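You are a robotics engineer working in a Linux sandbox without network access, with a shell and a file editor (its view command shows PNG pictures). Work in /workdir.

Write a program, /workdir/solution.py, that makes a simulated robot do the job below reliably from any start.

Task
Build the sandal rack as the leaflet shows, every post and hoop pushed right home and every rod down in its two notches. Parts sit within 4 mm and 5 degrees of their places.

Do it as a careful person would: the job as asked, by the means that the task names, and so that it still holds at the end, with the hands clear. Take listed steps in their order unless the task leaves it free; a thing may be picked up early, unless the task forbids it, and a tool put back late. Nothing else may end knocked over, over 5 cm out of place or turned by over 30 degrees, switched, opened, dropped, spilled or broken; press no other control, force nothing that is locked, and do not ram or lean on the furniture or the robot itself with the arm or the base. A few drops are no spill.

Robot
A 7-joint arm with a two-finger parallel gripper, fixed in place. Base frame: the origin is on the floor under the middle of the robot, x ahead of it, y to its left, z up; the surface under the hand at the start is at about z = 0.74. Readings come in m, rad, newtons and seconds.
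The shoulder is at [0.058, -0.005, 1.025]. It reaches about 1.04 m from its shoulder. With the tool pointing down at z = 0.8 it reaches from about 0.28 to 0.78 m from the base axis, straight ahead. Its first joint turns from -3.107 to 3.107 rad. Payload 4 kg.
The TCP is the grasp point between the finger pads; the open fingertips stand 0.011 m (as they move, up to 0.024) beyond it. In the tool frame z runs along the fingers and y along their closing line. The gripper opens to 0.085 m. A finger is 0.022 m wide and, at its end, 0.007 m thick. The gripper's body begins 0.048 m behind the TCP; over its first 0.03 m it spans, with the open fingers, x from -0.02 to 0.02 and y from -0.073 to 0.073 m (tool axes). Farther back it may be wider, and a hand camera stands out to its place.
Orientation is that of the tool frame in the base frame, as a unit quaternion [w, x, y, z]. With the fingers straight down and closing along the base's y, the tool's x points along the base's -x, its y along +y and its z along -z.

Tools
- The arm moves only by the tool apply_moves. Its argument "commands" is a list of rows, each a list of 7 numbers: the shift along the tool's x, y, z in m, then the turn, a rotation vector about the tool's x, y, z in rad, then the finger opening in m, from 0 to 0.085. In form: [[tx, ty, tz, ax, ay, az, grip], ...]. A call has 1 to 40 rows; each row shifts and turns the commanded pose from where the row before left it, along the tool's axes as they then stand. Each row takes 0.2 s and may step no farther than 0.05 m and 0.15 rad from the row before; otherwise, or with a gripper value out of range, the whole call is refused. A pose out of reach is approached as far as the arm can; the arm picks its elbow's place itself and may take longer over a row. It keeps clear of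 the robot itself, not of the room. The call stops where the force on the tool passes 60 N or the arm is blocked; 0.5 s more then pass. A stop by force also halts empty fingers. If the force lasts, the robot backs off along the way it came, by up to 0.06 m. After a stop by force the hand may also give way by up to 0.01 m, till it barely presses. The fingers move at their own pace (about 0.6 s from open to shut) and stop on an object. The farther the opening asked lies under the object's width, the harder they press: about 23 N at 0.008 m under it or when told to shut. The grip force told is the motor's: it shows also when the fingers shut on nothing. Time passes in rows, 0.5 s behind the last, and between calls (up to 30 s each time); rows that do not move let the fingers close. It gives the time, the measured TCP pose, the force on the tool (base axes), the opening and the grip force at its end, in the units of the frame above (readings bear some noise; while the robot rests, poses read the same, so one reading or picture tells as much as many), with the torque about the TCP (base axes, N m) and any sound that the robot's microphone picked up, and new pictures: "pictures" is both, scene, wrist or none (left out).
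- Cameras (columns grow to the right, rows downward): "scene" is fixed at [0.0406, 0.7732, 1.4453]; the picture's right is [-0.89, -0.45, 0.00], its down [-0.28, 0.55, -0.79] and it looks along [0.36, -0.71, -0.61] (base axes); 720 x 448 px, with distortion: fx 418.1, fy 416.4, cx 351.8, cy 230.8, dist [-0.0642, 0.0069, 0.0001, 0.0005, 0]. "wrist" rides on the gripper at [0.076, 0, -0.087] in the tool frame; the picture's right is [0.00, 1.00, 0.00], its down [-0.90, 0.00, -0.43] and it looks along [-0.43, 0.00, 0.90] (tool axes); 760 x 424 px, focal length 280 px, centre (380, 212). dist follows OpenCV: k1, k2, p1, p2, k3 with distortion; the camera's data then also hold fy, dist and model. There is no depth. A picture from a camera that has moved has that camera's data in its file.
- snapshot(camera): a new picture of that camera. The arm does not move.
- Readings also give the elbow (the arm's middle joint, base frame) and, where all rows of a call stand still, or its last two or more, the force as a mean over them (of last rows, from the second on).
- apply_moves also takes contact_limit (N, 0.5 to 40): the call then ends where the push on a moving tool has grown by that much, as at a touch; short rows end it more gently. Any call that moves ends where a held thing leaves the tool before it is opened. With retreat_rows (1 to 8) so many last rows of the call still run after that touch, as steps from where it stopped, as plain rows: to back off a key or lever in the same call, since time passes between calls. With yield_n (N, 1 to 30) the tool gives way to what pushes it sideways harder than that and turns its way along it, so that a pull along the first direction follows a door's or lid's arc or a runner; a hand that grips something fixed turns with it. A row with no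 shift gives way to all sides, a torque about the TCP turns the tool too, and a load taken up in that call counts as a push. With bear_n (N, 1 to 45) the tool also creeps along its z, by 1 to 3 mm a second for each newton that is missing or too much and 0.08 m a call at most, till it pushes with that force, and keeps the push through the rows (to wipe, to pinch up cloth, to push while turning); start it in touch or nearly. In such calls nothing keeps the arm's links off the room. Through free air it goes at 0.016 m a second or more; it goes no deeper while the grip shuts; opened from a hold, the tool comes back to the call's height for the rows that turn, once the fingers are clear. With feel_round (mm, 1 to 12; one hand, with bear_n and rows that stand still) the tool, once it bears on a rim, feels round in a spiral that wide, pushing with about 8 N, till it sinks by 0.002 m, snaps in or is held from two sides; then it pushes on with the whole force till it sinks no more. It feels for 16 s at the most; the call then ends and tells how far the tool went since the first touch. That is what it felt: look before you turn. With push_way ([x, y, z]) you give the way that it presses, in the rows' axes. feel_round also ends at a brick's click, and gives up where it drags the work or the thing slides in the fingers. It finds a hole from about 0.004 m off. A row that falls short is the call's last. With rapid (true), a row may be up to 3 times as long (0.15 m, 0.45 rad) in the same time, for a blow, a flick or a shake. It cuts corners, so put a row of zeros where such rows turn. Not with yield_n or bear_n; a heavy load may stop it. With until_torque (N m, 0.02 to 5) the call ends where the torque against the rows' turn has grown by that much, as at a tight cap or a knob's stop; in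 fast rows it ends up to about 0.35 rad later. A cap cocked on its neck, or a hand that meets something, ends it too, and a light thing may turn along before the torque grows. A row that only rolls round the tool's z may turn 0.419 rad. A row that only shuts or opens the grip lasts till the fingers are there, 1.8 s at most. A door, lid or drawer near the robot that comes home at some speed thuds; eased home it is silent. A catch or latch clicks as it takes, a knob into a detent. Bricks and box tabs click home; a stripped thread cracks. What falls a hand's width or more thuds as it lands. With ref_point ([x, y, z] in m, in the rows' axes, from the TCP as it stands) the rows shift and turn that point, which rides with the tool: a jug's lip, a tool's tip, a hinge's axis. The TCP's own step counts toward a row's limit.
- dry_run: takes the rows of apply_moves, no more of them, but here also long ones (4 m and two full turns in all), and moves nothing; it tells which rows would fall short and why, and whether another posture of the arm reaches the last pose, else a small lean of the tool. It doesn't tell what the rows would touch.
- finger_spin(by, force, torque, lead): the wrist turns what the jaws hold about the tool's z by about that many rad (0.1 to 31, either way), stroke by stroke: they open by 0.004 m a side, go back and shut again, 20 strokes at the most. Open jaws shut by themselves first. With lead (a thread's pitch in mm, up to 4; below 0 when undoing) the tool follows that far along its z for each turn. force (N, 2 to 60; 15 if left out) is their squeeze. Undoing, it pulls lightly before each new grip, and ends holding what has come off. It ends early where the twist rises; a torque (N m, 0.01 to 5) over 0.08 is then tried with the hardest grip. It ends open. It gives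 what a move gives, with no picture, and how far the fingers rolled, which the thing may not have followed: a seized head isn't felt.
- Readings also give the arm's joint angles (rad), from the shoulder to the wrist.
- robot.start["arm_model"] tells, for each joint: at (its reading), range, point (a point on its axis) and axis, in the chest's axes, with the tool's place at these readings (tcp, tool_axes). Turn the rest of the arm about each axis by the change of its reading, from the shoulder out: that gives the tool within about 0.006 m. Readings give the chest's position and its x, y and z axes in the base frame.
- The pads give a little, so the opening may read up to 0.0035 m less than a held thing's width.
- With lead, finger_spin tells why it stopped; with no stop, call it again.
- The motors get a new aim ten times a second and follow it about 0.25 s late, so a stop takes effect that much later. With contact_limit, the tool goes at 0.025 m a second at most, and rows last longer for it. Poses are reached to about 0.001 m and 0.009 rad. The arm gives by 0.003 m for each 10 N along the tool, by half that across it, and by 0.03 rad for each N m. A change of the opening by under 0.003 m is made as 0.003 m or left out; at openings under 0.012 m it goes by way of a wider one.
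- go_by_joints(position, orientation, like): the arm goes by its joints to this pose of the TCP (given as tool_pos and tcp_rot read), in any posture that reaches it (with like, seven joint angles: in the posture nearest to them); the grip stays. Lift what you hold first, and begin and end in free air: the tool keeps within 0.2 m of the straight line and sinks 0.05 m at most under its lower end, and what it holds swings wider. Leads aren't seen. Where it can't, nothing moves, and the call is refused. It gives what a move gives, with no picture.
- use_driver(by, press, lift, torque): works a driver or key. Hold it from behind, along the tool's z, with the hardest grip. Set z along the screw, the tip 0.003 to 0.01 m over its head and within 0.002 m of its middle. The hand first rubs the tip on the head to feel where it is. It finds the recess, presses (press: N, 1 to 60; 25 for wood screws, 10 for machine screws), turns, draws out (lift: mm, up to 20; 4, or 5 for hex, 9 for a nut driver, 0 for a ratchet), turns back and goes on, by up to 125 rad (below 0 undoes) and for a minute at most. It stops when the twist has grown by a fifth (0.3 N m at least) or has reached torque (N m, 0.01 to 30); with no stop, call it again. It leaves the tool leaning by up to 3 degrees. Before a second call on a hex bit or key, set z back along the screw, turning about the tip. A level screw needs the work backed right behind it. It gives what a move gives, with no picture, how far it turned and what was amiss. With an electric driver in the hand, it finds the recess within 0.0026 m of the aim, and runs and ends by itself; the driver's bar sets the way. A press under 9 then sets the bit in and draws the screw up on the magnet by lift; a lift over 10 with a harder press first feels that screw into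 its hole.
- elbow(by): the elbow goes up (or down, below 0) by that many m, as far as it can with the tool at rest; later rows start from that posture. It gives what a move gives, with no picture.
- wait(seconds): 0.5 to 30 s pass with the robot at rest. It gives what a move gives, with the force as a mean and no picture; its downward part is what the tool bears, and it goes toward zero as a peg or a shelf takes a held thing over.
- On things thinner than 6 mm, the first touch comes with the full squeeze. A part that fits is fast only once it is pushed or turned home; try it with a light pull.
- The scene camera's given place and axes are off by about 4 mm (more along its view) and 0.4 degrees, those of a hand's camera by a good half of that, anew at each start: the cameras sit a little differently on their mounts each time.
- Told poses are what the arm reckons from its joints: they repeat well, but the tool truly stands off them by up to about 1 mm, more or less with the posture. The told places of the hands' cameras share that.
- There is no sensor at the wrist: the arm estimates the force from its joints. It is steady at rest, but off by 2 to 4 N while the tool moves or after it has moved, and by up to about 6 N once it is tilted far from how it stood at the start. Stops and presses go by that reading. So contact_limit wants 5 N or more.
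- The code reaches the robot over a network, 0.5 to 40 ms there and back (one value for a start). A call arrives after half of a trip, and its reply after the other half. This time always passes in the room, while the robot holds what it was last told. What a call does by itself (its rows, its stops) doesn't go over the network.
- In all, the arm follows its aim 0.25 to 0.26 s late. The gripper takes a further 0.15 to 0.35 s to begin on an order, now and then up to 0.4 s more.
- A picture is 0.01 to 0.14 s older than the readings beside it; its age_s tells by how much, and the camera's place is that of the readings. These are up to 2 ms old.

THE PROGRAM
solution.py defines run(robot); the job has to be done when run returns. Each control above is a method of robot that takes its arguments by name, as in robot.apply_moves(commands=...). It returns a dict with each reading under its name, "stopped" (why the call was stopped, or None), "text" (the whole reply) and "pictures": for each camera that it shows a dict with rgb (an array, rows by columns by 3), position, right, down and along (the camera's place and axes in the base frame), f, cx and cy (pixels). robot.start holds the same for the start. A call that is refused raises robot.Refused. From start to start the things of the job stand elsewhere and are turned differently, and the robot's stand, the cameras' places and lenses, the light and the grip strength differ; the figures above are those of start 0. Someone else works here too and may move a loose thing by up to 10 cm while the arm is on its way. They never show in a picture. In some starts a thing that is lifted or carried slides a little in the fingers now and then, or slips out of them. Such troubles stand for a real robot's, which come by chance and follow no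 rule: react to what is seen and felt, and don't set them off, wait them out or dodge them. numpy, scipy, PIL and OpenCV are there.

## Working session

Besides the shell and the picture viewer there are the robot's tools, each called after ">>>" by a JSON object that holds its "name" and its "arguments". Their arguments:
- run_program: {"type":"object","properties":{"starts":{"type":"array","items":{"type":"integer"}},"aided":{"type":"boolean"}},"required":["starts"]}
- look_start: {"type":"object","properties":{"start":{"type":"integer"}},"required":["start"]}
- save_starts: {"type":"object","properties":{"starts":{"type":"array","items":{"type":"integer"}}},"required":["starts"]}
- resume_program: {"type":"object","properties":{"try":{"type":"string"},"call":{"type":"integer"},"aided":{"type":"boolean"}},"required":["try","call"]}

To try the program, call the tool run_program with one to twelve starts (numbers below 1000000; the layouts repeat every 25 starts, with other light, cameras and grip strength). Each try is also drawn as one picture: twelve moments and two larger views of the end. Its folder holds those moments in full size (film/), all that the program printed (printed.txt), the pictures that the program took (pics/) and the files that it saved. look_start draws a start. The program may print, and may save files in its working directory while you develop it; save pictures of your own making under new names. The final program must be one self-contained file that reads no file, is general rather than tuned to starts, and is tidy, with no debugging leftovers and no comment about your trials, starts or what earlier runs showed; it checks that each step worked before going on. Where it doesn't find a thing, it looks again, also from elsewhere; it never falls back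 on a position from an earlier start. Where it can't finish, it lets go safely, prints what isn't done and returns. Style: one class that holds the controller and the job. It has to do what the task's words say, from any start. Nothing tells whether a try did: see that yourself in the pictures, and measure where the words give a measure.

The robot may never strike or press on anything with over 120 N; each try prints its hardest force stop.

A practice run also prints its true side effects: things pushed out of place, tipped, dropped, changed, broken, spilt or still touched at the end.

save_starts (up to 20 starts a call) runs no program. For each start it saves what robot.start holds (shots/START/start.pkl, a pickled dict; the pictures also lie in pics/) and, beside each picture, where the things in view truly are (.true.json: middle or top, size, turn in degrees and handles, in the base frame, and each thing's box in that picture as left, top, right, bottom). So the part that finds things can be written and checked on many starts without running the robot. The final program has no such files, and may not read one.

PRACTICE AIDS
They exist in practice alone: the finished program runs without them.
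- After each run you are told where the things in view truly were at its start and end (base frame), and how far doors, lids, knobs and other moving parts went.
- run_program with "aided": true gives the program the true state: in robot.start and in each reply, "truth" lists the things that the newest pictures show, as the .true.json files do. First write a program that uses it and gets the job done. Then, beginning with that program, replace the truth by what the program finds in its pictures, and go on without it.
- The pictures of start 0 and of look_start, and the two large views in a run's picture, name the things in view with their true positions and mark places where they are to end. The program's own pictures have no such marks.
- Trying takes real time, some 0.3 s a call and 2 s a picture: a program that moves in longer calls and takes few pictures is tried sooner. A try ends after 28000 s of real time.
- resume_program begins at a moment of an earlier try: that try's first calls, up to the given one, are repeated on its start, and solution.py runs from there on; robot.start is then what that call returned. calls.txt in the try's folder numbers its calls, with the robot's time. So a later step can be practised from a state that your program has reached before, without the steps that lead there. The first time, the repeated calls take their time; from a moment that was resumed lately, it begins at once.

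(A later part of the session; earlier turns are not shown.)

```bash
cd /workdir; cat src/a_head*
```

```text
"""Builds the sandal rack in the leaflet's order: 4 posts, 2 rails, 3 rods, the same again, 2 hoops.

All parts are found with the wrist camera by matching their outlines. A part is measured where it
lies, again in the fingers before it is fitted, and once more after it has been let go.
Poses are 4 x 4 matrices in metres. A part's own x runs along its length.
"""
from contextlib import suppress
from itertools import product
from operator import attrgetter, itemgetter
from types import SimpleNamespace as Record

import cv2
import numpy as np
from numpy.linalg import inv, norm
from scipy.ndimage import gaussian_filter, map_coordinates
from scipy.optimize import least_squares
from scipy.spatial import KDTree
from scipy.spatial.distance import cdist
from scipy.spatial.transform import Rotation

MM, PI, BOTH = 0.001, np.pi, (-1, 1)
X, Y, Z = np.eye(3)


# -------------------------------------------------------------------- geometry

def pose(shift=(0, 0, 0), turn=(0, 0, 0)):
    T = np.eye(4)
    T[:3, :3] = cv2.Rodrigues(np.array(turn, float))[0]
    T[:3, 3] = shift
    return T


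def rotvec(T):
    return Rotation.from_matrix(T[:3, :3]).as_rotvec()


def moved(T, points):
    return np.asarray(points) @ T[:3, :3].T + T[:3, 3]


def raised(T, height):
    return pose(height * Z) @ T


def unit(v):
    return v / np.maximum(norm(v, axis=-1, keepdims=True), 1e-12)


def swing(a, b):
    """The shortest turn from one direction to another, as a rotation vector."""
    return unit(np.cross(a, b)) * np.arctan2(norm(np.cross(a, b)), np.dot(a, b))


def circle(centre, axis, radius, count=32):
    """Points of a circle, and the directions from its centre to them."""
    u = unit(np.cross(axis, Y))
    angle = np.linspace(0, 2 * PI, count, endpoint=False)[:, None]
    spokes = np.cos(angle) * u + np.sin(angle) * np.cross(axis, u)
    return centre + radius * spokes, spokes


def lathe(centre, axis, profile):
    """Points of a turned solid; the profile lists (way along the axis, radius)."""
    return np.vstack([circle(centre + way * axis, axis, r)[0] for way, r in profile])


def block(xs, ys, zs, bevel=0.0):
    points = np.array(list(product(xs, ys, zs)), float)
    inward = -np.sign(points - points.mean(0)) * bevel
    return np.vstack([points + inward * (1 - keep) for keep in np.eye(3)]) if bevel else points


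def corners(boxes):
    return np.vstack([block(*box.T) for box in boxes])


def skin(box):
    """Points all over a box."""
    points = block(*(np.linspace(a, b, int((b - a) / 0.009) + 2) for a, b in box.T))
    return points[((points == box[0]) | (points == box[1])).any(1)]


def distances(points, boxes):
    """How far each point lies outside the nearest box."""
    return norm(points[:, None] - np.clip(points[:, None], boxes[:, 0], boxes[:, 1]), axis=2).min(1)


DOWN, UPRIGHT = pose(turn=PI * X), pose(turn=-PI / 2 * Y)

# -------------------------------------------------------------------- the arm

SHOULDER, UPPER_ARM, FOREARM, HAND = np.array((0.06, 0, 1.025)), 0.4208, 0.3143, 0.3095
NEAREST, FARTHEST, MOST_BEND, OPEN = 0.245, 0.722, 1.98, 0.085


def from_polar(radius, bearing, height, lean_x=0.0, lean_y=0.0, spin=0.0):
    """A tool pose as seen from the shoulder; with no spin the camera faces away from the robot."""
    arm = pose(SHOULDER * (1, 1, 0), bearing * Z) @ pose((radius, 0, height), (lean_x, lean_y, 0))
    return arm @ pose(turn=spin * Z) @ DOWN


def to_polar(T):
    x, y, _ = T[:3, 3] - SHOULDER
    local = pose(turn=-np.arctan2(y, x) * Z) @ T @ DOWN
    lean = swing(Z, local[:3, 2])
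    return np.array((np.hypot(x, y), np.arctan2(y, x), T[2, 3], *lean[:2], rotvec(pose(turn=-lean) @ local)[2]))


def wrist_of(T):
    return T[:3, 3] - HAND * T[:3, 2] - SHOULDER


def posture(T):
    """With the elbow up: where it is, from the shoulder, and the three angles of the wrist."""
    wrist = wrist_of(T)
    reach, side = norm(wrist), unit(np.cross(Z, wrist))
    along = (UPPER_ARM ** 2 - FOREARM ** 2 + reach ** 2) / (2 * reach)
    elbow = (along * wrist + np.sqrt(max(UPPER_ARM ** 2 - along ** 2, 0)) * np.cross(wrist, side)) / reach
    forearm = unit(wrist - elbow)
    R = np.array((np.cross(forearm, side), -side, forearm)) @ T[:3, :3]
    return elbow, (np.arctan2(-R[1, 2], -R[0, 2]), np.arccos(min(R[2, 2], 1)), np.arctan2(-R[2, 1], R[2, 0]))


def within_reach(T):
    """The pose, shifted on the level toward the robot or away from it, and leant, as far as the arm needs."""
    for _ in range(30):
        wrist = wrist_of(T)
        level = wrist * (1, 1, 0)
        low, high = (np.sqrt(max(limit ** 2 - wrist[2] ** 2, 0.03)) for limit in (NEAREST, FARTHEST))
        T = pose(unit(level) * np.clip(norm(level), low, high) - level) @ T
        elbow, (_, bend, _) = posture(T)
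        if bend < MOST_BEND:
            break
        T = T @ pose(turn=0.02 * unit(np.cross(Z, (wrist_of(T) - elbow) @ T[:3, :3])))
    return T


def tip_reach(gap):
    """How far the fingertips stand beyond the TCP; they swing forward as they close."""
    return np.sqrt(0.0575 ** 2 - (gap / 2 - 0.0057) ** 2) - 0.0333


def hand_boxes(gap):
    """Fingers and links, then palm, wrist and camera, as boxes in the tool frame."""
    tip, half = tip_reach(gap) / MM, gap / 2 / MM
    knuckle = half + 31
    steps = [(11, half, half + 8, 0, 10), (11, half, half + 12, 10, 22), (11, half, half + 18, 22, 38),
             (15, half + 1, half + 26, 38, 45), (20, min(half, 30), knuckle + 1, 45, 60),
             (20, min(half, 18), max(knuckle, (knuckle + 68) / 2), 60, 75), (20, 6, max(knuckle, 67), 75, 105)]
    boxes = [((-w, min(i * a, i * b), tip - top), (w, max(i * a, i * b), tip - low))
             for w, a, b, low, top in steps for i in BOTH]
    boxes += [((-31, -38, -85), (31, 38, -63)), ((-44, -44, -310), (44, 44, -85)),
              ((44, -24, -125), (104, 24, -72)), ((44, -48, -190), (85, 48, -145))]
    return np.array(boxes) * MM


# -------------------------------------------------------------------- the kit, in mm and degrees

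# Colour weights that tell an edge's inner side from its outer one. Chrome may differ in any way.
TEAL, DARK, LIGHT = (-0.8, 0.56, 0.24), (-0.58, -0.58, -0.58), (0, 1, 0)
PALE, SHEEN, CHROME = (-0.4, 0, 0.9), (-0.3, 0, 0.95), (0, 0, 0)
SOCKETS = [np.array((160 * i, 85 * j, 0)) for i, j in product(BOTH, BOTH)]
STAND_HOLES = [np.array((x, 27 * j, 0)) for x, j in product((-75, -25, 25, 75), BOTH)]
NOTCHES, LEAFLET_LEAN = (-50, 0, 50), np.tan(PI / 6)


def shape(solids, rims=(), creases=(), bulk=None, spacing=0.015, enough=0.42, **traits):
    """A kind of thing: convex solids (points, colour), and the sharp edges on its faces.

    A rim is (centre, face normal, radius, colour); a crease is (one end, other end, outward).
    bulk lists the pieces that it is made of, if it is hollow within its outline.
    The thing counts as seen where at least the share "enough" of its edge points is found.
    """
    marks = []
    for centre, face, radius, colour in rims:
        marks += [(p * MM, out, face, colour) for p, out in zip(*circle(centre, face, radius, 40))]
    for one, other, out in creases:
        marks += [(p * MM, out, Z, DARK) for p in np.linspace(one, other, 8)]
    bounds = np.array([(points.min(0), points.max(0)) for points, _ in solids]) * MM
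    boxes = np.array([(points.min(0), points.max(0)) for points in bulk]) * MM if bulk else bounds
    return Record(solids=[(points * MM, colour) for points, colour in solids], bounds=bounds, boxes=boxes,
                  marks=np.array(marks, float).reshape(-1, 4, 3), skin=np.vstack([skin(box) for box in boxes]),
                  spacing=spacing, enough=enough, afar=0.24, **traits)


def spine(*joints):
    """Points along a chain of straight lines in the x-z plane, about a centimetre apart."""
    joints = np.insert(joints, 1, 0, axis=1)
    return np.vstack([np.linspace(a, b, int(norm(b - a) / 10) + 1) for a, b in zip(joints, joints[1:])]) * MM


def lying(height, *rolls):
    return [pose(height * MM * Z, np.radians(roll) * X) for roll in rolls]


def grasps(width, places, bites, pitches, rolls, frame=pose(), slack=20, rough=False, skew=0.0):
    """Grasps across a frame's x axis. The tables give a cost for each place along that axis, for how
    far the fingertips go past it, and for the hand's pitch along it and its roll round it.
    A rough grasp is only good for laying a part down elsewhere. A skew one turns the part as the fingers shut."""
    found = []
    for choice in product(places.items(), bites.items(), pitches.items(), rolls.items()):
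        (along, bite, pitch, roll), costs = zip(*choice)
        place, pitch = frame @ pose(along * MM * X), np.radians(pitch)
        tips = pose(MM * np.sign(np.cos(pitch)) * (11 * abs(np.sin(pitch)) - bite) * Z, pitch * Y)
        hand = pose(turn=np.radians(roll) * X) @ tips @ DOWN @ pose(-tip_reach(width * MM) * Z)
        found.append(Record(tool=place @ pose(turn=skew * Z) @ hand, grip=inv(place @ hand), frame=place,
                            cost=sum(costs), rough=rough, width=width * MM, opening=(width + slack) * MM))
    return found


def handling(count, rolls, feet, tops, *families):
    """How a part is handled: its symmetries, where it is seated and pressed, and its grasps."""
    twins = [pose(turn=flip * Z) @ pose(turn=2 * PI * k / rolls * X) for flip in (0, PI) for k in range(rolls)]
    return dict(count=count, twins=twins, feet=np.array(feet) * MM, tops=np.array(tops) * MM, grasps=sum(families, []))


def either_way(costs):
    return {i * value: cost for value, cost in costs.items() for i in BOTH}


def make_kit():
    tray = np.vstack([lathe((182 * i, 107 * j, 0), Z, ((1, 8), (13, 8))) for i, j in product(BOTH, BOTH)])
    sockets = [lathe(c, Z, ((5, 13), (31, 13))) for c in SOCKETS]
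    walls = [block((i * x, i * 190), (i * y, i * 115), (0, 13)) for x, y in ((185, -115), (-190, 110)) for i in BOTH]
    post = ((-60, 6.2), (-52, 8), (52, 8), (60, 6.2))
    rail = [block((i * a, i * b), (-13, 13), (low, 22), 0.8)
            for i in BOTH for a, b, low in ((6.5, 43.5, -4), (56.5, 74, -4), (72, 98, -22))]
    bend = [circle((60 + 25 * np.sin(a), 0, 25 * np.cos(a) - 25), (np.cos(a), 0, -np.sin(a)), 7.8)[0]
            for a in np.linspace(0, PI / 2, 6)] + [lathe(85 * X, Z, ((-62, 7.8), (-70, 6.2)))]
    rings = [ring * (-1, 1, 1) for ring in bend[::-1]] + bend
    legs = [pose(85 * MM * X, i * PI / 2 * Y) @ pose(turn=j * PI / 2 * X) for i, j in product(BOTH, BOTH)]
    beam, foot = pose(0.009 * Z), pose((0.085, 0, -0.022), PI / 2 * Z) @ DOWN
    pad = np.vstack([block((-w - 0.2, w - 0.2), (42.5, 49.5), (-26, z)) for w, z in ((11, 7.5), (8, 10.5))])
    card = np.vstack([block(LEAFLET_LEAN * np.array((z - 6, z - 2)), (-210, 210), [z]) for z in (6, 266)])
    # The leaflet slides back at a touch, so its outer 2 cm don't bar the fingers from a part that lies against it.
    stairs = [block(20 + LEAFLET_LEAN * np.array((z, z + 26)), (-190, 190), (z, z + 26)) for z in range(0, 260, 26)]
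    straight, shallow = {0: 0}, {6: 0, 4.5: 1}
    pitches = either_way({0: 0, 12: 0.2, 24: 0.4, 36: 0.6, 48: 0.8})
    steep, sideways = {**pitches, 60: 2, -60: 2}, either_way({90: 0})
    return {
        "base": shape(
            [(tray, DARK)] + [(points, TEAL) for points in sockets],
            [(c + 31 * Z, Z, r, colour) for c in SOCKETS for r, colour in ((13.1, LIGHT), (8, DARK))],
            bulk=[block((-190, 190), (-115, 115), (0, 5))] + walls + sockets,
            spacing=0.04, rests=lying(0, 0), play=(0.004, 0.004, 0, 0, 0, 0.015)),
        "post": shape(
            [(lathe(0, X, post), SHEEN)], [(60 * i * X, i * X, 6.2, CHROME) for i in BOTH],
            enough=0.58, rests=[raised(UPRIGHT, 0.066)] + lying(10, 0), play=(0.003, 0.003, 0.003, 0, 0.02, 0.02),
            core=spine((-55, 0), (55, 0)),
            **handling(8, 16, [-60 * X], [60 * X],
                       grasps(16, {22: 0}, {11: 0}, {90: 0, 78: 1, 102: 1}, straight),
                       grasps(16, {26: 2}, {17: 0}, dict.fromkeys((54, 66, 114, 126), 0), straight),
                       grasps(16, {40: 3}, shallow, either_way({30: 0, 42: 0, 54: 0}), straight, rough=True),
                       grasps(16, either_way({0: 3, 30: 4}), shallow, pitches, straight, rough=True),
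                       grasps(16, {0: 3}, {2: 2, 0.5: 3, -1: 4, -2.5: 5, -4: 7}, either_way({0: 0, 15: 3}), straight,
                              rough=True),
                       *(grasps(16, {0: 9}, {6: 0}, {36: 0, 48: 0}, straight, slack=40, rough=True, skew=0.7 * i)
                         for i in BOTH))),
        "rail": shape(
            [(points, TEAL) for points in rail + [block((-74, 74), (-13, 13), (-4, 12), 0.8)]],
            [((85 * i, 0, 22 * j), j * Z, 8.1, DARK) for i, j in product(BOTH, BOTH)],
            [((n + 6.5 * i, -10, 22), (n + 6.5 * i, 10, 22), i * X) for n in NOTCHES for i in BOTH],
            rests=lying(22, 0, 180) + lying(13, 90, -90), play=(0.003, 0.003, 0.002, 0.005, 0.005, 0.02),
            core=spine((-88, -14), (-88, 5), (88, 5), (88, -14)),
            turns=np.linspace(-0.2 * Y, 0.2 * Y, 3), wobble=(0.002, 0.0005, 0.003, 0.01, 0.06, 0.004),
            **handling(4, 1, [(85 * i, 0, -22) for i in BOTH], [(68 * i, 0, 22) for i in BOTH],
                       grasps(26, either_way({0: 0, 25: 2, 40: 4}), {5: 0, -3: 1, -10: 3}, pitches, straight),
                       grasps(26, either_way({25: 2, 60: 4}), {10: 0, 5: 1}, steep,
                              {**either_way({0: 0, 15: 0.5, 30: 1, 40: 2}), 180: 0}, beam, 28, rough=True),
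                       grasps(26, {25: 2}, {9: 0, 5: 1}, steep, sideways, beam, 46, rough=True),
                       grasps(44, {85: 5}, {9: 0, 2: 1}, steep, sideways, slack=16, rough=True),
                       grasps(26, {0: 8}, {13: 0}, pitches, straight, foot, rough=True),
                       *(grasps(26, {0: 8}, {5: 0}, {pitch: pitches[pitch]}, straight,
                                raised(leg, -MM * (17 + max(pitch * leg[2, 0], 0) / 3)), rough=True)
                         for leg, pitch in product(legs, pitches)),
                       grasps(37, {0: 14}, {8: 0}, pitches, straight, pose((0.025, 0, 0.022), PI / 2 * Z), 5.5,
                              rough=True))),
        "rod": shape(
            [(lathe(0, X, ((-176.5, 6), (176.5, 6))), SHEEN)]
            + [(lathe(0, i * X, ((176.5, 9), (183.5, 9), (184.5, 8))), DARK) for i in BOTH],
            spacing=0.03, rests=lying(15, 0), play=(0.004, 0.003, 0.003, 0, 0.02, 0.02),
            core=spine((-172, 0), (172, 0)),
            **handling(6, 30, [160 * i * X for i in BOTH], [160 * i * X for i in BOTH],
                       grasps(12, either_way({0: 0, 15: 2, 30: 4}), {13: 0, 10: 0.5, 6.5: 1}, pitches, straight),
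                       grasps(12, either_way({a: a / 20 for a in range(45, 160, 15)}), {10: 0, 6.5: 1}, pitches,
                              straight, rough=True))),
        "hoop": shape(
            [(np.vstack(pair), TEAL) for pair in zip(rings, rings[1:])],
            enough=0.55, rests=lying(76, 0) + lying(9, 90, -90), play=(0.003, 0.003, 0.003, 0.03, 0.01, 0.02),
            core=spine((-85, -65), (-85, -17), (-68, 0), (68, 0), (85, -17), (85, -65)),
            turns=np.linspace(-0.3 * X, 0.3 * X, 9), wobble=(0, 0.0005, 0.003, 0.015, 0.002, 0.01),
            **handling(2, 1, [(85 * i, 0, -70) for i in BOTH], [(55 * i, 0, 8) for i in BOTH],
                       grasps(16, straight, {20: 0, 6: 3}, {pitch: 3 * cost for pitch, cost in pitches.items()},
                              either_way({0: 0.5, 10: 0, 20: 0.5})),
                       grasps(16, {0: 3}, shallow, pitches, either_way(dict.fromkeys((45, 70, 90, 110, 150), 0)),
                              rough=True),
                       *(grasps(16, {0: 3}, shallow, {**pitches, 56 * leg[2, 0]: 1}, straight, raised(leg, -0.038),
                                rough=True) for leg in legs))),
        "leaflet": shape(
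            [(card, PALE), (block((0, 190), (-210, 210), (2, 5)), PALE)], bulk=stairs, spacing=0.05, enough=0.5,
            play=(0.02, 0.02, 0.002, 0.003, 0.005, 0.08), core=spine((0, 0), (150, 260))),
        "open pads": shape([(pad * (1, i, 1), CHROME) for i in BOTH]),
        "post end": shape([(lathe(0, X, ((-62.5, 6.2), (-54, 8), (-25, 8))), CHROME)], spacing=0.003),
        "eight posts": shape(
            [(lathe(c + 66 * Z, Z, ((-36, 8),) + post[2:]), CHROME) for c in STAND_HOLES],
            [(c + 126 * Z, Z, 6.2, CHROME) for c in STAND_HOLES],
            rests=lying(0, 0), play=(0.002, 0.002, 0.001, 0, 0, 0.03)),
        "post stand": shape([(block((-100, 100), (-52, 52), (0, 30)), CHROME)]),
        "rod cradle": shape([(block((-65, 205), (y - 8, y + 8), (0, 20)), CHROME) for y in (710, 910)]),
        "hoop stand": shape([(block((-110, 110), (-25, 25), (-76, -54)), CHROME)]),
    }


def make_steps():
    """The leaflet: for each step the kind of part, how deep it sinks in, and its places on the base."""
    steps = []
    for tier in (0, 124):
        steps += [("post", 20 if tier else 26, [pose(MM * (c + (65 + tier) * Z)) @ UPRIGHT for c in SOCKETS]),
                  ("rail", 20, [pose(MM * (160 * i * X + (127 + tier) * Z), PI / 2 * Z) for i in BOTH]),
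                  ("rod", 11, [pose(MM * (n * Y + (144 + tier) * Z)) for n in NOTCHES])]
    return steps + [("hoop", 20, [pose(MM * (160 * i * X + 323 * Z), PI / 2 * Z) for i in BOTH])]


KIT, STEPS, PLASTIC = make_kit(), make_steps(), ("rail", "hoop")
CELL, CHART_CORNER, CHART_SIZE = 0.002, (0.1, -0.95), (430, 900)
# The post stand is screwed to the bench. From it: the wall, the top, its bare part (any turn), the notches of the
# rods' cradle, and places all over the far half, from which the leaflet is searched for.
WALL, BENCH_TOP, BARE_TOP = -0.275, ((-0.135, -0.28), (0.59, 1.07)), ((-0.03, -0.12, -PI), (0.25, 0.52, PI))
CRADLE = [pose((x, 0.81, 0.018), PI / 2 * Z) for x in np.linspace(-0.042, 0.183, 6)]
FAR_HALF = [pose((x, y, 0)) for x, y in product(np.arange(0.2, 0.5, 0.05), np.arange(0, 0.85, 0.04))]
POST_ON_STAND, RAIL_ON_END = raised(UPRIGHT, 0.09), raised(UPRIGHT, 0.098)
# Where the way into a slot is tried, in turn: shifts along the base's x and y, and a turn about the upright.
PECKS_ROUND = [0 * X, 0 * X] + [p for k in (1, 2) for p in circle(0, Z, 0.0014 * k, 6 * k)[0]]
PECKS_ALONG = [k * 0.003 * X for k in (0, 0, 1, -1, 2, -2, 3, -3)]
PECKS_PAIRED = [i * MM * np.array(p) for p in ((0, 0, 0), (2, 0, 0), (0, 2, 0), (1.4, 0, 16), (1.4, 0, -16),
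                                               (3.6, 0, 0), (0, 3.6, 0)) for i in BOTH]
PECKS = {"post": PECKS_ROUND, "rod": PECKS_ALONG, "rail": PECKS_PAIRED, "hoop": PECKS_PAIRED}
# From where a held part's slot is looked at, along the tool's axes.
OUTLOOKS = {"post": [0 * X], "rod": [0.09 * X], **dict.fromkeys(PLASTIC, (0.07 * Y, -0.07 * Y))}
SURVEY = ((0.42, 1.0), (0.45, 0.5), (0.66, 0.4), (0.47, 0), (0.45, -0.5), (0.68, -0.45), (0.72, -0.8), (0.52, -1.05))


class RackBuilder:
    """Drives the arm and builds the rack. A step that fails raises RuntimeError with the reason."""

    def __init__(self, robot):
        self.robot = robot
        self.random = np.random.default_rng(0)
        self.mount, self.camera_seats = np.eye(4), []
        self.table, self.jaws, self.rounds = 0.74, OPEN, -1
        self.things, self.in_stand, self.missed, self.lost_at = [], [], [], {kind: [] for kind in KIT}
        self.base = self.bench = self.leaflet = self.held = self.grasp = None
        self.slots = [Record(step=step, kind=kind, depth=depth * MM, place=place, sway=0 * X, cost=0, part=None,
                             sure=True, tries=0)
                      for step, (kind, depth, places) in enumerate(STEPS, 2) for place in places]
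        self.read(robot.start)
```

```bash
cd /workdir; cat src/e_plan*
```

```text
    # ---------------------------------------------------------------- choosing grasps

    def obstacles(self, but=None):
        """Points on all things, and under the high ones too, since the hand comes from above."""
        clouds = [moved(thing.pose, KIT[thing.kind].skin) for thing in self.things if thing is not but]
        cloud = np.vstack(clouds + [self.table * Z])
        under = np.vstack([cloud[k::7] - 0.04 * k * Z for k in range(1, 8)])
        return np.vstack([cloud, under[under[:, 2] > self.table]])

    def skyline(self, place=0 * X, radius=np.inf):
        cloud = self.obstacles(but=self.leaflet)
        return cloud[norm((cloud - place)[:, :2], axis=1) < radius, 2].max(initial=self.table + 0.13)

    def strain(self, T, lift):
        """How awkward it is for the arm to reach a tool pose and to rise from it; infinite if it can't.

        A part never sits in the fingers quite as planned, so the limits are a little wider once it is held.
        """
        reach, ease = [norm(wrist_of(T) + height * Z) for height in (0, lift)], 0.05 * bool(self.held)
        if max(NEAREST - min(reach), max(reach) - FARTHEST) > ease / 10 or T[2, 2] > ease - 0.45:
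            return np.inf
        twist, bend, roll = posture(T)[1]
        if max(abs(twist) - 1.7, 0.2 - bend, bend + 1.5 * lift - MOST_BEND, abs(roll) - 2.6) > ease:
            return np.inf
        margins = np.array(((max(reach) - 0.68) / 0.05, (0.3 - min(reach)) / 0.06, (0.5 - bend) / 0.2))
        return 6 * (1 + T[2, 2]) + 0.1 * roll ** 2 + twist ** 2 + (np.maximum(margins, 0) ** 2).sum()

    def crowding(self, T, gap, cloud):
        """A cost for how near the hand and the arm come to anything; infinite if they would touch it.

        Anything between the fingers adds to it, since they would drag that along as they shut.
        """
        boxes = hand_boxes(gap)
        if (moved(T, corners(boxes))[:, 1:] < (self.bench.pose[1, 3] + WALL, self.table + 0.0015)).any():
            return np.inf
        local = moved(inv(T), cloud)
        near = ((local > boxes.min((0, 1)) - 0.015) & (local < boxes.max((0, 1)) + 0.015)).all(1)
        room = distances(local[near], boxes).min(initial=1)
        joints, high = (0 * Z, posture(T)[0], wrist_of(T)), cloud[cloud[:, 2] > self.table + 0.1] - SHOULDER
        for a, b in zip(joints, joints[1:]):
            share = np.clip((high - a) @ (b - a) / norm(b - a) ** 2, 0, 1)
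            room = min(room, (norm(high - a - np.outer(share, b - a), axis=1).min(initial=1) - 0.06) / 3)
        between = (abs(local[near] - (tip_reach(0) - 0.02) * Z) < (0.011, gap / 2, 0.02)).all(1).any()
        return np.inf if room < 0.0015 else max(0.015 / room - 1, 0) + 30 * between

    def stroke(self, T, shift, gap, cloud):
        """The cost of the worst place on a straight move of the hand."""
        poses = [pose(step) @ T for step in np.linspace(0 * X, shift, 8)]
        return max(self.strain(tool, 0.07) + self.crowding(tool, gap, cloud) for tool in poses)

    def placing(self, slots, grip, gap, cloud, bound=np.inf):
        """The best of all ways to set a held part in one of the slots: cost, and its pose on the base.

        A hand that leans over its camera sees little of the slot, which adds to the cost.
        """
        best = (bound, None)
        for slot in slots:
            options = []
            for twin in KIT[slot.kind].twins if slot.cost < best[0] else ():
                tool = self.base.pose @ slot.place @ twin @ inv(grip)
                cost = slot.cost + self.strain(tool, slot.depth + 0.04) + 10 * max(-tool[2, 0] - 0.35, 0)
                options.append((cost, slot.place @ twin, tool))
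            for cost, place, tool in sorted(options, key=itemgetter(0)):
                if cost < best[0]:
                    best = min(best, (cost + self.crowding(tool, gap, cloud), place), key=itemgetter(0))
        return best

    def can_slide(self, part, shift):
        """Whether a part could be shifted in a straight line without running into anything."""
        core, others = moved(part.pose, KIT[part.kind].core), [thing for thing in self.things if thing is not part]
        room = np.array([np.min(self.gaps(core + step, others), 1) for step in np.linspace(0 * X, shift, 15)])
        return (room >= np.minimum(0.7 * room[0], 0.012)).all()

    def way_out(self, part):
        """The lengthwise shift that gets a part out from under any rod or rail; None if there is none."""
        bars = [moved(t.pose, KIT[t.kind].core) for t in self.things if t.kind in ("rod", "rail") and t is not part]
        for length in (0, 0.04, -0.04, 0.08, -0.08, 0.13, -0.13):
            shift = np.clip(length * part.pose[:3, 0], (-1, -1, 0), (1, 1, 0.03))
            ways = np.vstack(bars + [0 * Z])[:, None] - moved(part.pose, KIT[part.kind].core) - shift
            covered = ((norm(ways[..., :2], axis=2) < 0.016 + abs(length) / 5) & (ways[..., 2] > 0.008)).any()
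            if not covered and (not length or self.can_slide(part, shift)):
                return pose(shift)
        return None

    def misgiving(self, T):
        """A cost for a grasp that is like one that has missed before."""
        marks = (0.02 * Z, 0.1 * (X - Z))
        return sum(3 * np.exp(-norm(moved(T - other, marks), axis=1) / (0.015, 0.05)).sum() for other in self.missed)

    def plan_grasp(self, parts, slots, bound, interim):
        """Of all grasps on these parts, the easiest one both to take and to bring to one of the slots."""
        options = []
        for part in parts:
            cloud, draw = self.obstacles(but=part), self.way_out(part)
            for twin, grasp in product(KIT[part.kind].twins, KIT[part.kind].grasps):
                if draw is not None and (interim or not grasp.rough):
                    tool = part.pose @ twin @ grasp.tool
                    cost = grasp.cost + part.failures + self.strain(tool, 0.14) + 100 * norm(draw[:3, 3])
                    options.append(Record(cost=cost, part=part, twin=twin, grasp=grasp, tool=tool, draw=draw,
                                          cloud=cloud, spots=interim and slots))
        best, least = Record(cost=bound, part=None), min(slot.cost for slot in slots) + 2 * interim
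        for plan in sorted(options, key=attrgetter("cost")):
            if plan.cost + least >= best.cost:
                break
            grip, gap = plan.grasp.grip, plan.grasp.opening
            plan.cost += self.crowding(plan.tool, gap, plan.cloud) + self.misgiving(plan.tool)
            if plan.draw[:3, 3].any():
                plan.cost += self.stroke(plan.tool, plan.draw[:3, 3], gap, plan.cloud)
            if plan.cost + least < best.cost:
                cost, place = self.placing(slots, grip, gap, plan.cloud, best.cost - plan.cost)
                if place is not None:
                    best, plan.cost = plan, plan.cost + cost
        return best

    def free_spots(self, kind):
        """Slots in which a part could rest on the bare table, or a rod in the cradle; best with room, off the edge."""
        others = KDTree(self.obstacles(but=self.bench)[:, :2])
        rests, found = KIT[kind].rests + [RAIL_ON_END] * (kind == "rail"), []
        for rest in rests:
            spots = [pose((x, y, 0), yaw * Z) @ rest for x, y, yaw in self.random.uniform(*BARE_TOP, (1000, 3))]
            spots = self.bench.pose @ (CRADLE if kind == "rod" else spots)
            room = np.minimum([others.query(moved(T, KIT[kind].core)[:, :2])[0].min() for T in spots], 0.08)
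            costs = 5.4 - 30 * room + 15 * np.maximum(0.1 - (spots - self.bench.pose)[:, 0, 3], 0)
            found += [Record(kind=kind, pose=spots[k], place=inv(self.base.pose) @ spots[k], depth=0.03, failures=0,
                             cost=costs[k])
                      for k in np.argsort(-room.clip(0, 0.045))[:120 // len(rests)] if room[k] > 0.025]
        return found

    def plan(self, parts, slot, at_once=True):
        """Plans to fit a part at once or, where that is too awkward, first to lay it down in a better way.

        A part that has fallen over may have to be laid down twice: to turn it, and to stand it up.
        """
        goals = [slot]
        best = self.plan_grasp(parts if at_once else [], goals, np.inf, False)
        for again, bearable in enumerate((9, 22)):
            spots = self.free_spots(slot.kind) if parts and best.cost > bearable else []
            if not spots:
                break
            for spot in spots:
                spot.cost += self.plan_grasp([spot], goals, best.cost, again).cost
            goals = sorted(spots, key=attrgetter("cost"))
            best = min(best, self.plan_grasp(parts, goals, best.cost, True), key=attrgetter("cost"))
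        return best if best.part else None

    def plans_to_free(self, part, slot):
        """Plans to take the uppermost parts off the rack, if the rack is what keeps the hand from a part."""
        fitted, everything = [other.part for other in self.slots], self.things
        self.things = [thing for thing in everything if all(thing is not other for other in fitted)]
        would_help, self.things = self.plan([part], slot), everything
        layers = ([top for top in self.top_tier() if top.kind == kind] for kind in ("hoop", "rod", "post", "rail"))
        uppermost = next(filter(None, layers), []) if would_help else []
        for other in sorted(uppermost, key=lambda other: norm((other.part.pose - part.pose)[:2, 3])):
            if other.tries < 3:
                yield self.plan([other.part], other, at_once=False)

    def plans(self, slot):
        """What could be done next, the most urgent first.

        What has fallen into the rack comes out. Then goes what lies close to the rack, before that grows higher.
        """
        def within(margin, part):
            return (abs((inv(self.base.pose) @ part.pose)[:2, 3]) - margin < (0.19, 0.115)).all()

        for part in self.loose():
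            if within(0, part) and part.failures < 6:
                own = self.next_slot(part.kind)
                yield self.plan([part], own, at_once=own is slot)
                yield from self.plans_to_free(part, own)
        parts = self.loose(slot.kind)
        yield self.plan([part for part in parts if within(0.07, part) and part.failures < 2], slot)
        yield self.plan(parts, slot)
```

```bash
cd /workdir; cat src/f_job* src/z_tail*
```

```text
    # ---------------------------------------------------------------- taking a part

    @staticmethod
    def backed_off(tool, way):
        """A pose upward from a grasp, along the faces of the pads."""
        return pose(way * unit(Z - tool[2, 1] * tool[:3, 1])) @ tool

    def take(self, slot):
        """Picks up a part for the slot, or moves one that lies awkwardly to a better place."""
        plan = next(filter(None, self.plans(slot)), None)
        if not plan:
            raise RuntimeError(f"no {slot.kind} lay where it could be taken")
        part, self.grasp, self.jaws = plan.part, plan.grasp, plan.grasp.opening
        part.pose = part.pose @ plan.twin
        part.failures += 1
        self.missed.append(plan.tool)
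        view = self.travel(self.backed_off(part.pose @ self.grasp.tool, 0.07))
        if not self.still_there(part):
            raise RuntimeError(f"a {part.kind} is not where it was")
        part.pose = self.fit(part, part.views + [view, view]).pose
        self.close_on(part)
        self.missed.pop()
        if plan.draw[:3, 3].any():
            self.probe(plan.draw @ self.tool, 8, 0.004)
        self.lift()
        if plan.spots:
            self.lay_down(plan.spots)

    def still_there(self, part):
        """Whether the last picture agrees with where a part was seen before."""
        seen = self.recognise(part, [self.view], tuple(np.array(KIT[part.kind].play) / 3))
        gone = seen.share < 0.55 - 0.1 * min(part.failures, 3) and seen.evidence < -10
        return not gone and norm((seen.pose - part.pose)[:2, 3]) < 0.005

    def close_on(self, part):
        """Lowers the fingers round a part and shuts them; backs away if they don't get it."""
        target = part.pose @ self.grasp.tool
        if self.grasp.opening < self.grasp.width + 0.01:
            self.settle(self.backed_off(target, 0.03), [tip_reach(self.gap) * Z])
        if self.probe(target, 8, 0.005, look=True) and self.still_there(part):
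            if self.stopped:
                self.move([raised(self.tool, 0.003)])
            self.set_jaws(0)
            if self.gap > self.grasp.width - 0.004:
                part.grip, self.held = inv(self.tool) @ part.pose, part
                return self.forget(part)
            self.set_jaws(self.grasp.opening)
        self.move(self.line(self.backed_off(self.tool, 0.06), 0.015))
        raise RuntimeError(f"the fingers did not get round a {part.kind}")

    def lift(self):
        """Lifts the held part a little, and puts it down again if it doesn't sit well in the fingers."""
        part = self.held
        self.probe(raised(self.tool, 0.04), 30, 0.005, look=True)
        square = self.square_up()
        self.measure_grip([self.view])
        match = self.fit(part, [self.view], (0, 0.001, 0, 0.007, 0, 0))
        if not self.grasp.rough and (not square or match.share < 0.5 - 0.1 * part.failures):
            self.probe(raised(self.tool, -0.04), 8, 0.005)
            self.let_go()
            raise RuntimeError(f"a {part.kind} sat askew in the fingers")
        part.grip = match.pose
        self.measure_swing()

    def square_up(self):
        """If the opening shows that the flat pads have centred and straightened the held part, takes that in."""
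        if abs(self.gap - self.grasp.width) > 0.0035:
            return False
        part, frame = self.held, self.held.grip @ self.grasp.frame
        axis, middle = frame[:3, 0], frame[:3, 3]
        straight = axis * (1, 0, 1)
        if part.kind == "rail":
            axis = frame[:3, abs(frame[1, :3]).argmax()]
            straight = axis * Y
        part.grip = pose(middle * (1, 0, 1), swing(axis, straight)) @ pose(-middle) @ part.grip
        return True

    def measure_grip(self, views, least=0.003):
        """Finds whether the held part has shifted by at least so much: a rail slides or swings, a hoop slides or rolls.

        Chrome parts mirror too much of what is round them for this; their slide is found by touch.
        """
        part, feet = self.held, KIT[self.held.kind].feet
        if part.kind not in PLASTIC:
            return

        def shift(match):
            return norm((moved(match.pose, feet) - moved(part.grip, feet)) * (1, 1.5, 1), axis=1).max()

        play = KIT[part.kind].wobble
        matches = [self.fit(part, views, tuple(np.minimum(play, (0.0003, 0.0003, 0.0005, 0.003, 0.004, 0.002))))]
        for slide, turn in product((-0.008, 0, 0.008, 0.016, 0.024), KIT[part.kind].turns):
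            start = pose(-slide * self.tool[2, :3] * (1, 0, 1), turn) @ part.grip
            matches.append(self.fit(part, views, play, start))
        best = max(matches, key=lambda match: match.share - min(17 * shift(match), 0.12))
        if best.share > 0.5 and shift(best) > least:
            part.grip = best.pose
            self.square_up()

    def measure_swing(self):
        """Finds from its lower end how far a held post has swung between the pads; its slide must be known."""
        if self.held.kind == "post":
            match = self.fit(self.held, [self.view], (0, 0.0005, 0, 0.005, 0.015, 0), form=KIT["post end"])
            if match.share > 0.55:
                self.held.grip = match.pose

    def let_go(self):
        part, self.held = self.held, None
        part.pose, part.views = self.tool @ part.grip, []
        self.things.append(part)
        self.set_jaws(self.grasp.opening)
        if self.grasp.rough:
            self.probe(self.tool @ pose(-0.03 * Z), 8, 0.005)
        self.probe(self.backed_off(self.tool, 0.06), 20, 0.015, look=True)
        return part

    def lay_down(self, spots):
        """Sets the held part down on the handiest of the spots, and looks how it has come to rest."""
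        part, rest = self.held, self.base.pose @ self.place_among(spots)
        self.travel(raised(rest @ inv(part.grip), 0.07))
        self.square_up()
        self.measure_grip([self.view])
        self.settle(raised(rest @ inv(part.grip), 0.03), moved(part.grip, KIT[part.kind].feet))
        self.probe(raised(self.tool, -0.045), 5, 0.003)
        self.let_go()
        part.views = self.look_at(part.pose[:3, 3], 0.07)
        part.pose, part.failures = self.fit(part, part.views).pose, 0

    def lay_aside(self):
        self.lay_down(self.free_spots(self.held.kind))

    def place_among(self, slots):
        _, place = self.placing(slots, self.held.grip, self.grasp.opening, self.obstacles())
        if place is None:
            raise RuntimeError(f"a {self.held.kind} can't be set down the way it is held")
        return place

    # ---------------------------------------------------------------- fitting a part

    def errors(self, slot, T, points):
        """How far points of a part at pose T are from where they belong."""
        return moved(T, points) - moved(self.base.pose @ slot.place, points)

    def heights(self, slot):
        """How far the feet of the held part are above their seats."""
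        return self.errors(slot, self.tool @ self.held.grip, KIT[slot.kind].feet)[:, 2]

    def tool_over(self, slot, height, offset=0 * X):
        x, y, turn = slot.sway + offset
        return self.base.pose @ pose((x, y, height)) @ slot.place @ pose(turn=turn * Z) @ inv(self.held.grip)

    def line_up(self, slot, least=0.003):
        """Brings the held part over its slot; measures both from where it hides little, and on the way down."""
        slot.place = self.place_among([slot])
        above = self.tool_over(slot, slot.depth + 0.045)
        views = [self.travel(pose(above[:3, :3] @ outlook * (1, 1, 0)) @ above) for outlook in OUTLOOKS[slot.kind]]
        self.measure_grip(views, least)
        self.measure_rack(views)
        self.move(self.line(self.tool_over(slot, slot.depth + 0.04), 0.015))
        self.probe(self.tool_over(slot, slot.depth + 0.012), 6, 0.004, look=True)
        self.measure_rack(views + [self.view])
        if slot.kind == "hoop":
            self.measure_sway(slot, views)

    def measure_sway(self, slot, views):
        """The top rails have some play along the rods: finds how far the one under a hoop's slot is off."""
        rails = [other.part for other in self.top_tier() if other.kind == "rail"]
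        rail = min(rails, key=lambda rail: norm((rail.pose - self.tool)[:3, 3]))
        match = self.fit(rail, views, (0.001, 0.002, 0.001, 0.003, 0.003, 0.01))
        shift = (inv(self.base.pose) @ (match.pose - rail.pose))[:2, 3]
        slot.sway = np.r_[shift, rotvec(inv(rail.pose) @ match.pose)[2]] * (match.share > 0.5)

    def peck(self, slot, offset):
        """One try at the way in; tells whether the part got to its seat. A rod is only laid in, the rest is pushed."""
        entry = 0.008 if slot.kind == "hoop" else 0.004
        self.settle(self.tool_over(slot, slot.depth + 0.003, offset), moved(self.held.grip, KIT[slot.kind].feet))
        self.probe(raised(self.tool, -0.003 - 2 * entry), 5)
        if self.heights(slot).max() > slot.depth - entry:
            return False
        seat = raised(self.tool, -self.heights(slot).mean())
        self.probe(raised(seat, 0 if slot.kind == "rod" else -0.008), 12, 0.003, look=slot.kind in PLASTIC)
        borne = self.stopped or self.tool[2, 3] > seat[2, 3] - 0.0055
        self.measure_grip([self.view])
        return borne and self.heights(slot).max() < 0.35 * slot.depth

    def feel_rim(self, slot):
        """Sets the held part lightly on the rim beside its slot, to learn how far down it hangs and to level it."""
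        self.probe(raised(self.tool, slot.depth + 0.004), 20, 0.005)
        self.move(self.line(self.tool_over(slot, self.heights(slot).mean(), 0.012 * Y), 0.006))
        if self.probe(self.tool_over(slot, slot.depth - 0.025, 0.012 * Y), 5):
            raise RuntimeError(f"no rim was felt under a {slot.kind}")
        sag = self.heights(slot).mean() - slot.depth
        self.held.grip = inv(self.tool) @ raised(self.tool @ self.held.grip, -sag)

    def insert(self, slot):
        """Feels for the way into the slot, at places ever farther from where it was seen."""
        for count, offset in enumerate(PECKS[slot.kind]):
            if self.peck(slot, offset):
                return
            if count % 7 == 0 or slot.kind == "hoop":
                self.feel_rim(slot)
            clear = raised(self.tool, 0.008 + max(slot.depth - self.heights(slot).min(), 0))
            if slot.kind in PLASTIC:
                self.probe(raised(clear, 0.012), 20, 0.005)
                self.line_up(slot, least=0)
            else:
                self.probe(clear, 20, 0.005, look=True)
                self.measure_swing()
                self.measure_rack([self.view])
        raise RuntimeError(f"a {slot.kind} would not go in")

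    def inspect(self, slot, part):
        """Measures a fitted part from two sides; gives how far it is aside and how far it stands proud."""
        tops, first = KIT[part.kind].tops, self.view
        radius, bearing, height = to_polar(pose(moved(self.base.pose @ slot.place, tops).mean(0)) @ DOWN)[:3]
        spin = to_polar(self.tool)[5]
        views = [first, self.travel(from_polar(radius, bearing, height + 0.1, spin=spin - np.sign(spin) * PI / 2))]
        self.measure_rack(views)
        starts = [raised(self.base.pose @ slot.place, share * slot.depth) for share in (0, 0.5, 1)]
        match = max((self.fit(part, views, start=start) for start in starts),
                    key=lambda m: m.evidence - 3 * norm(self.errors(slot, m.pose, tops).mean(0)) / MM)
        if match.share < 0.5:
            return np.inf, np.inf
        part.pose = match.pose
        errors = self.errors(slot, part.pose, tops)
        return norm(errors[:, :2].mean(0)), errors[:, 2].max()

    def press(self, part, hand):
        """Pushes on the top of a part with the shut fingertips, the hand turned as given."""
        self.jaws = 0
        fingertip = moved(hand, (-0.007 * np.clip(20 * hand[2, 0], -1, 1), 0, tip_reach(0)))
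        for top in moved(part.pose, KIT[part.kind].tops):
            touch = pose(top - fingertip) @ hand
            self.travel(raised(touch, 0.01))
            self.probe(raised(touch, -0.03), 35)
            self.send(self.line(raised(self.tool, 0.07), 0.015))
        self.set_jaws(self.grasp.opening, look=True)

    def fill(self, slot):
        """Fits the held part and checks it. One that sits wrong counts as loose, and is taken again."""
        self.line_up(slot)
        self.insert(slot)
        if slot.sway.any():
            upright = self.tool_over(slot, 0, -slot.sway) @ inv(self.tool_over(slot, 0))
            self.probe(raised(upright @ self.tool, 0.002), 8)
        hand = self.tool
        part = self.let_go()
        aside, proud = self.inspect(slot, part)
        if proud > 0.003 and aside < 0.004 and part.kind != "rod":
            self.press(part, hand)
            aside, proud = self.inspect(slot, part)
        slot.sure = max(aside, proud) < (0.008 if part.kind == "rod" else 0.0038)
        slot.tries += 1
        if not slot.sure and slot.tries < 3:
            raise RuntimeError(f"a {part.kind} does not sit right")
        slot.part = part

    # ---------------------------------------------------------------- the job

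    def build(self):
        """Fills slot after slot. At the start, after a setback and at the end it looks at everything anew."""
        setbacks, known = 0, False
        for _ in range(4 * len(self.slots)):
            try:
                if not self.base or setbacks > 1 or abs(self.twist) > 0.9:
                    self.unfold()
                if self.held:
                    self.grasp.cost += 2
                    self.lay_aside()
                if not known:
                    self.take_stock()
                slot = self.next_slot()
                if not slot:
                    return
                self.take(slot)
                if self.held:
                    self.fill(slot)
                setbacks, known = 0, bool(self.next_slot())
            except (RuntimeError, self.robot.Refused) as trouble:
                print(f"Setback: {trouble}.")
                setbacks, known = setbacks + 1, False
                if setbacks > 6:
                    return

    def finish(self):
        """Leaves the hand empty and clear of everything, and tells what is not done."""
        for step in (self.lay_aside, self.set_down, self.rise):
            try:
                if self.held or step == self.rise:
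                    step()
            except (RuntimeError, self.robot.Refused) as trouble:
                print(f"Setback: {trouble}.")
        for slot in self.slots:
            if not slot.part or not slot.sure:
                print(f"Not {'confirmed' if slot.part else 'done'}: a {slot.kind} of step {slot.step}.")
        if all(slot.part and slot.sure for slot in self.slots):
            print("The rack is built.")

    def set_down(self):
        """Lowers the held part onto whatever is under it."""
        self.probe(raised(self.tool, self.table - self.tool[2, 3]), 6, 0.004)
        self.let_go()


def run(robot):
    builder = RackBuilder(robot)
    try:
        builder.build()
    finally:
        builder.finish()
```

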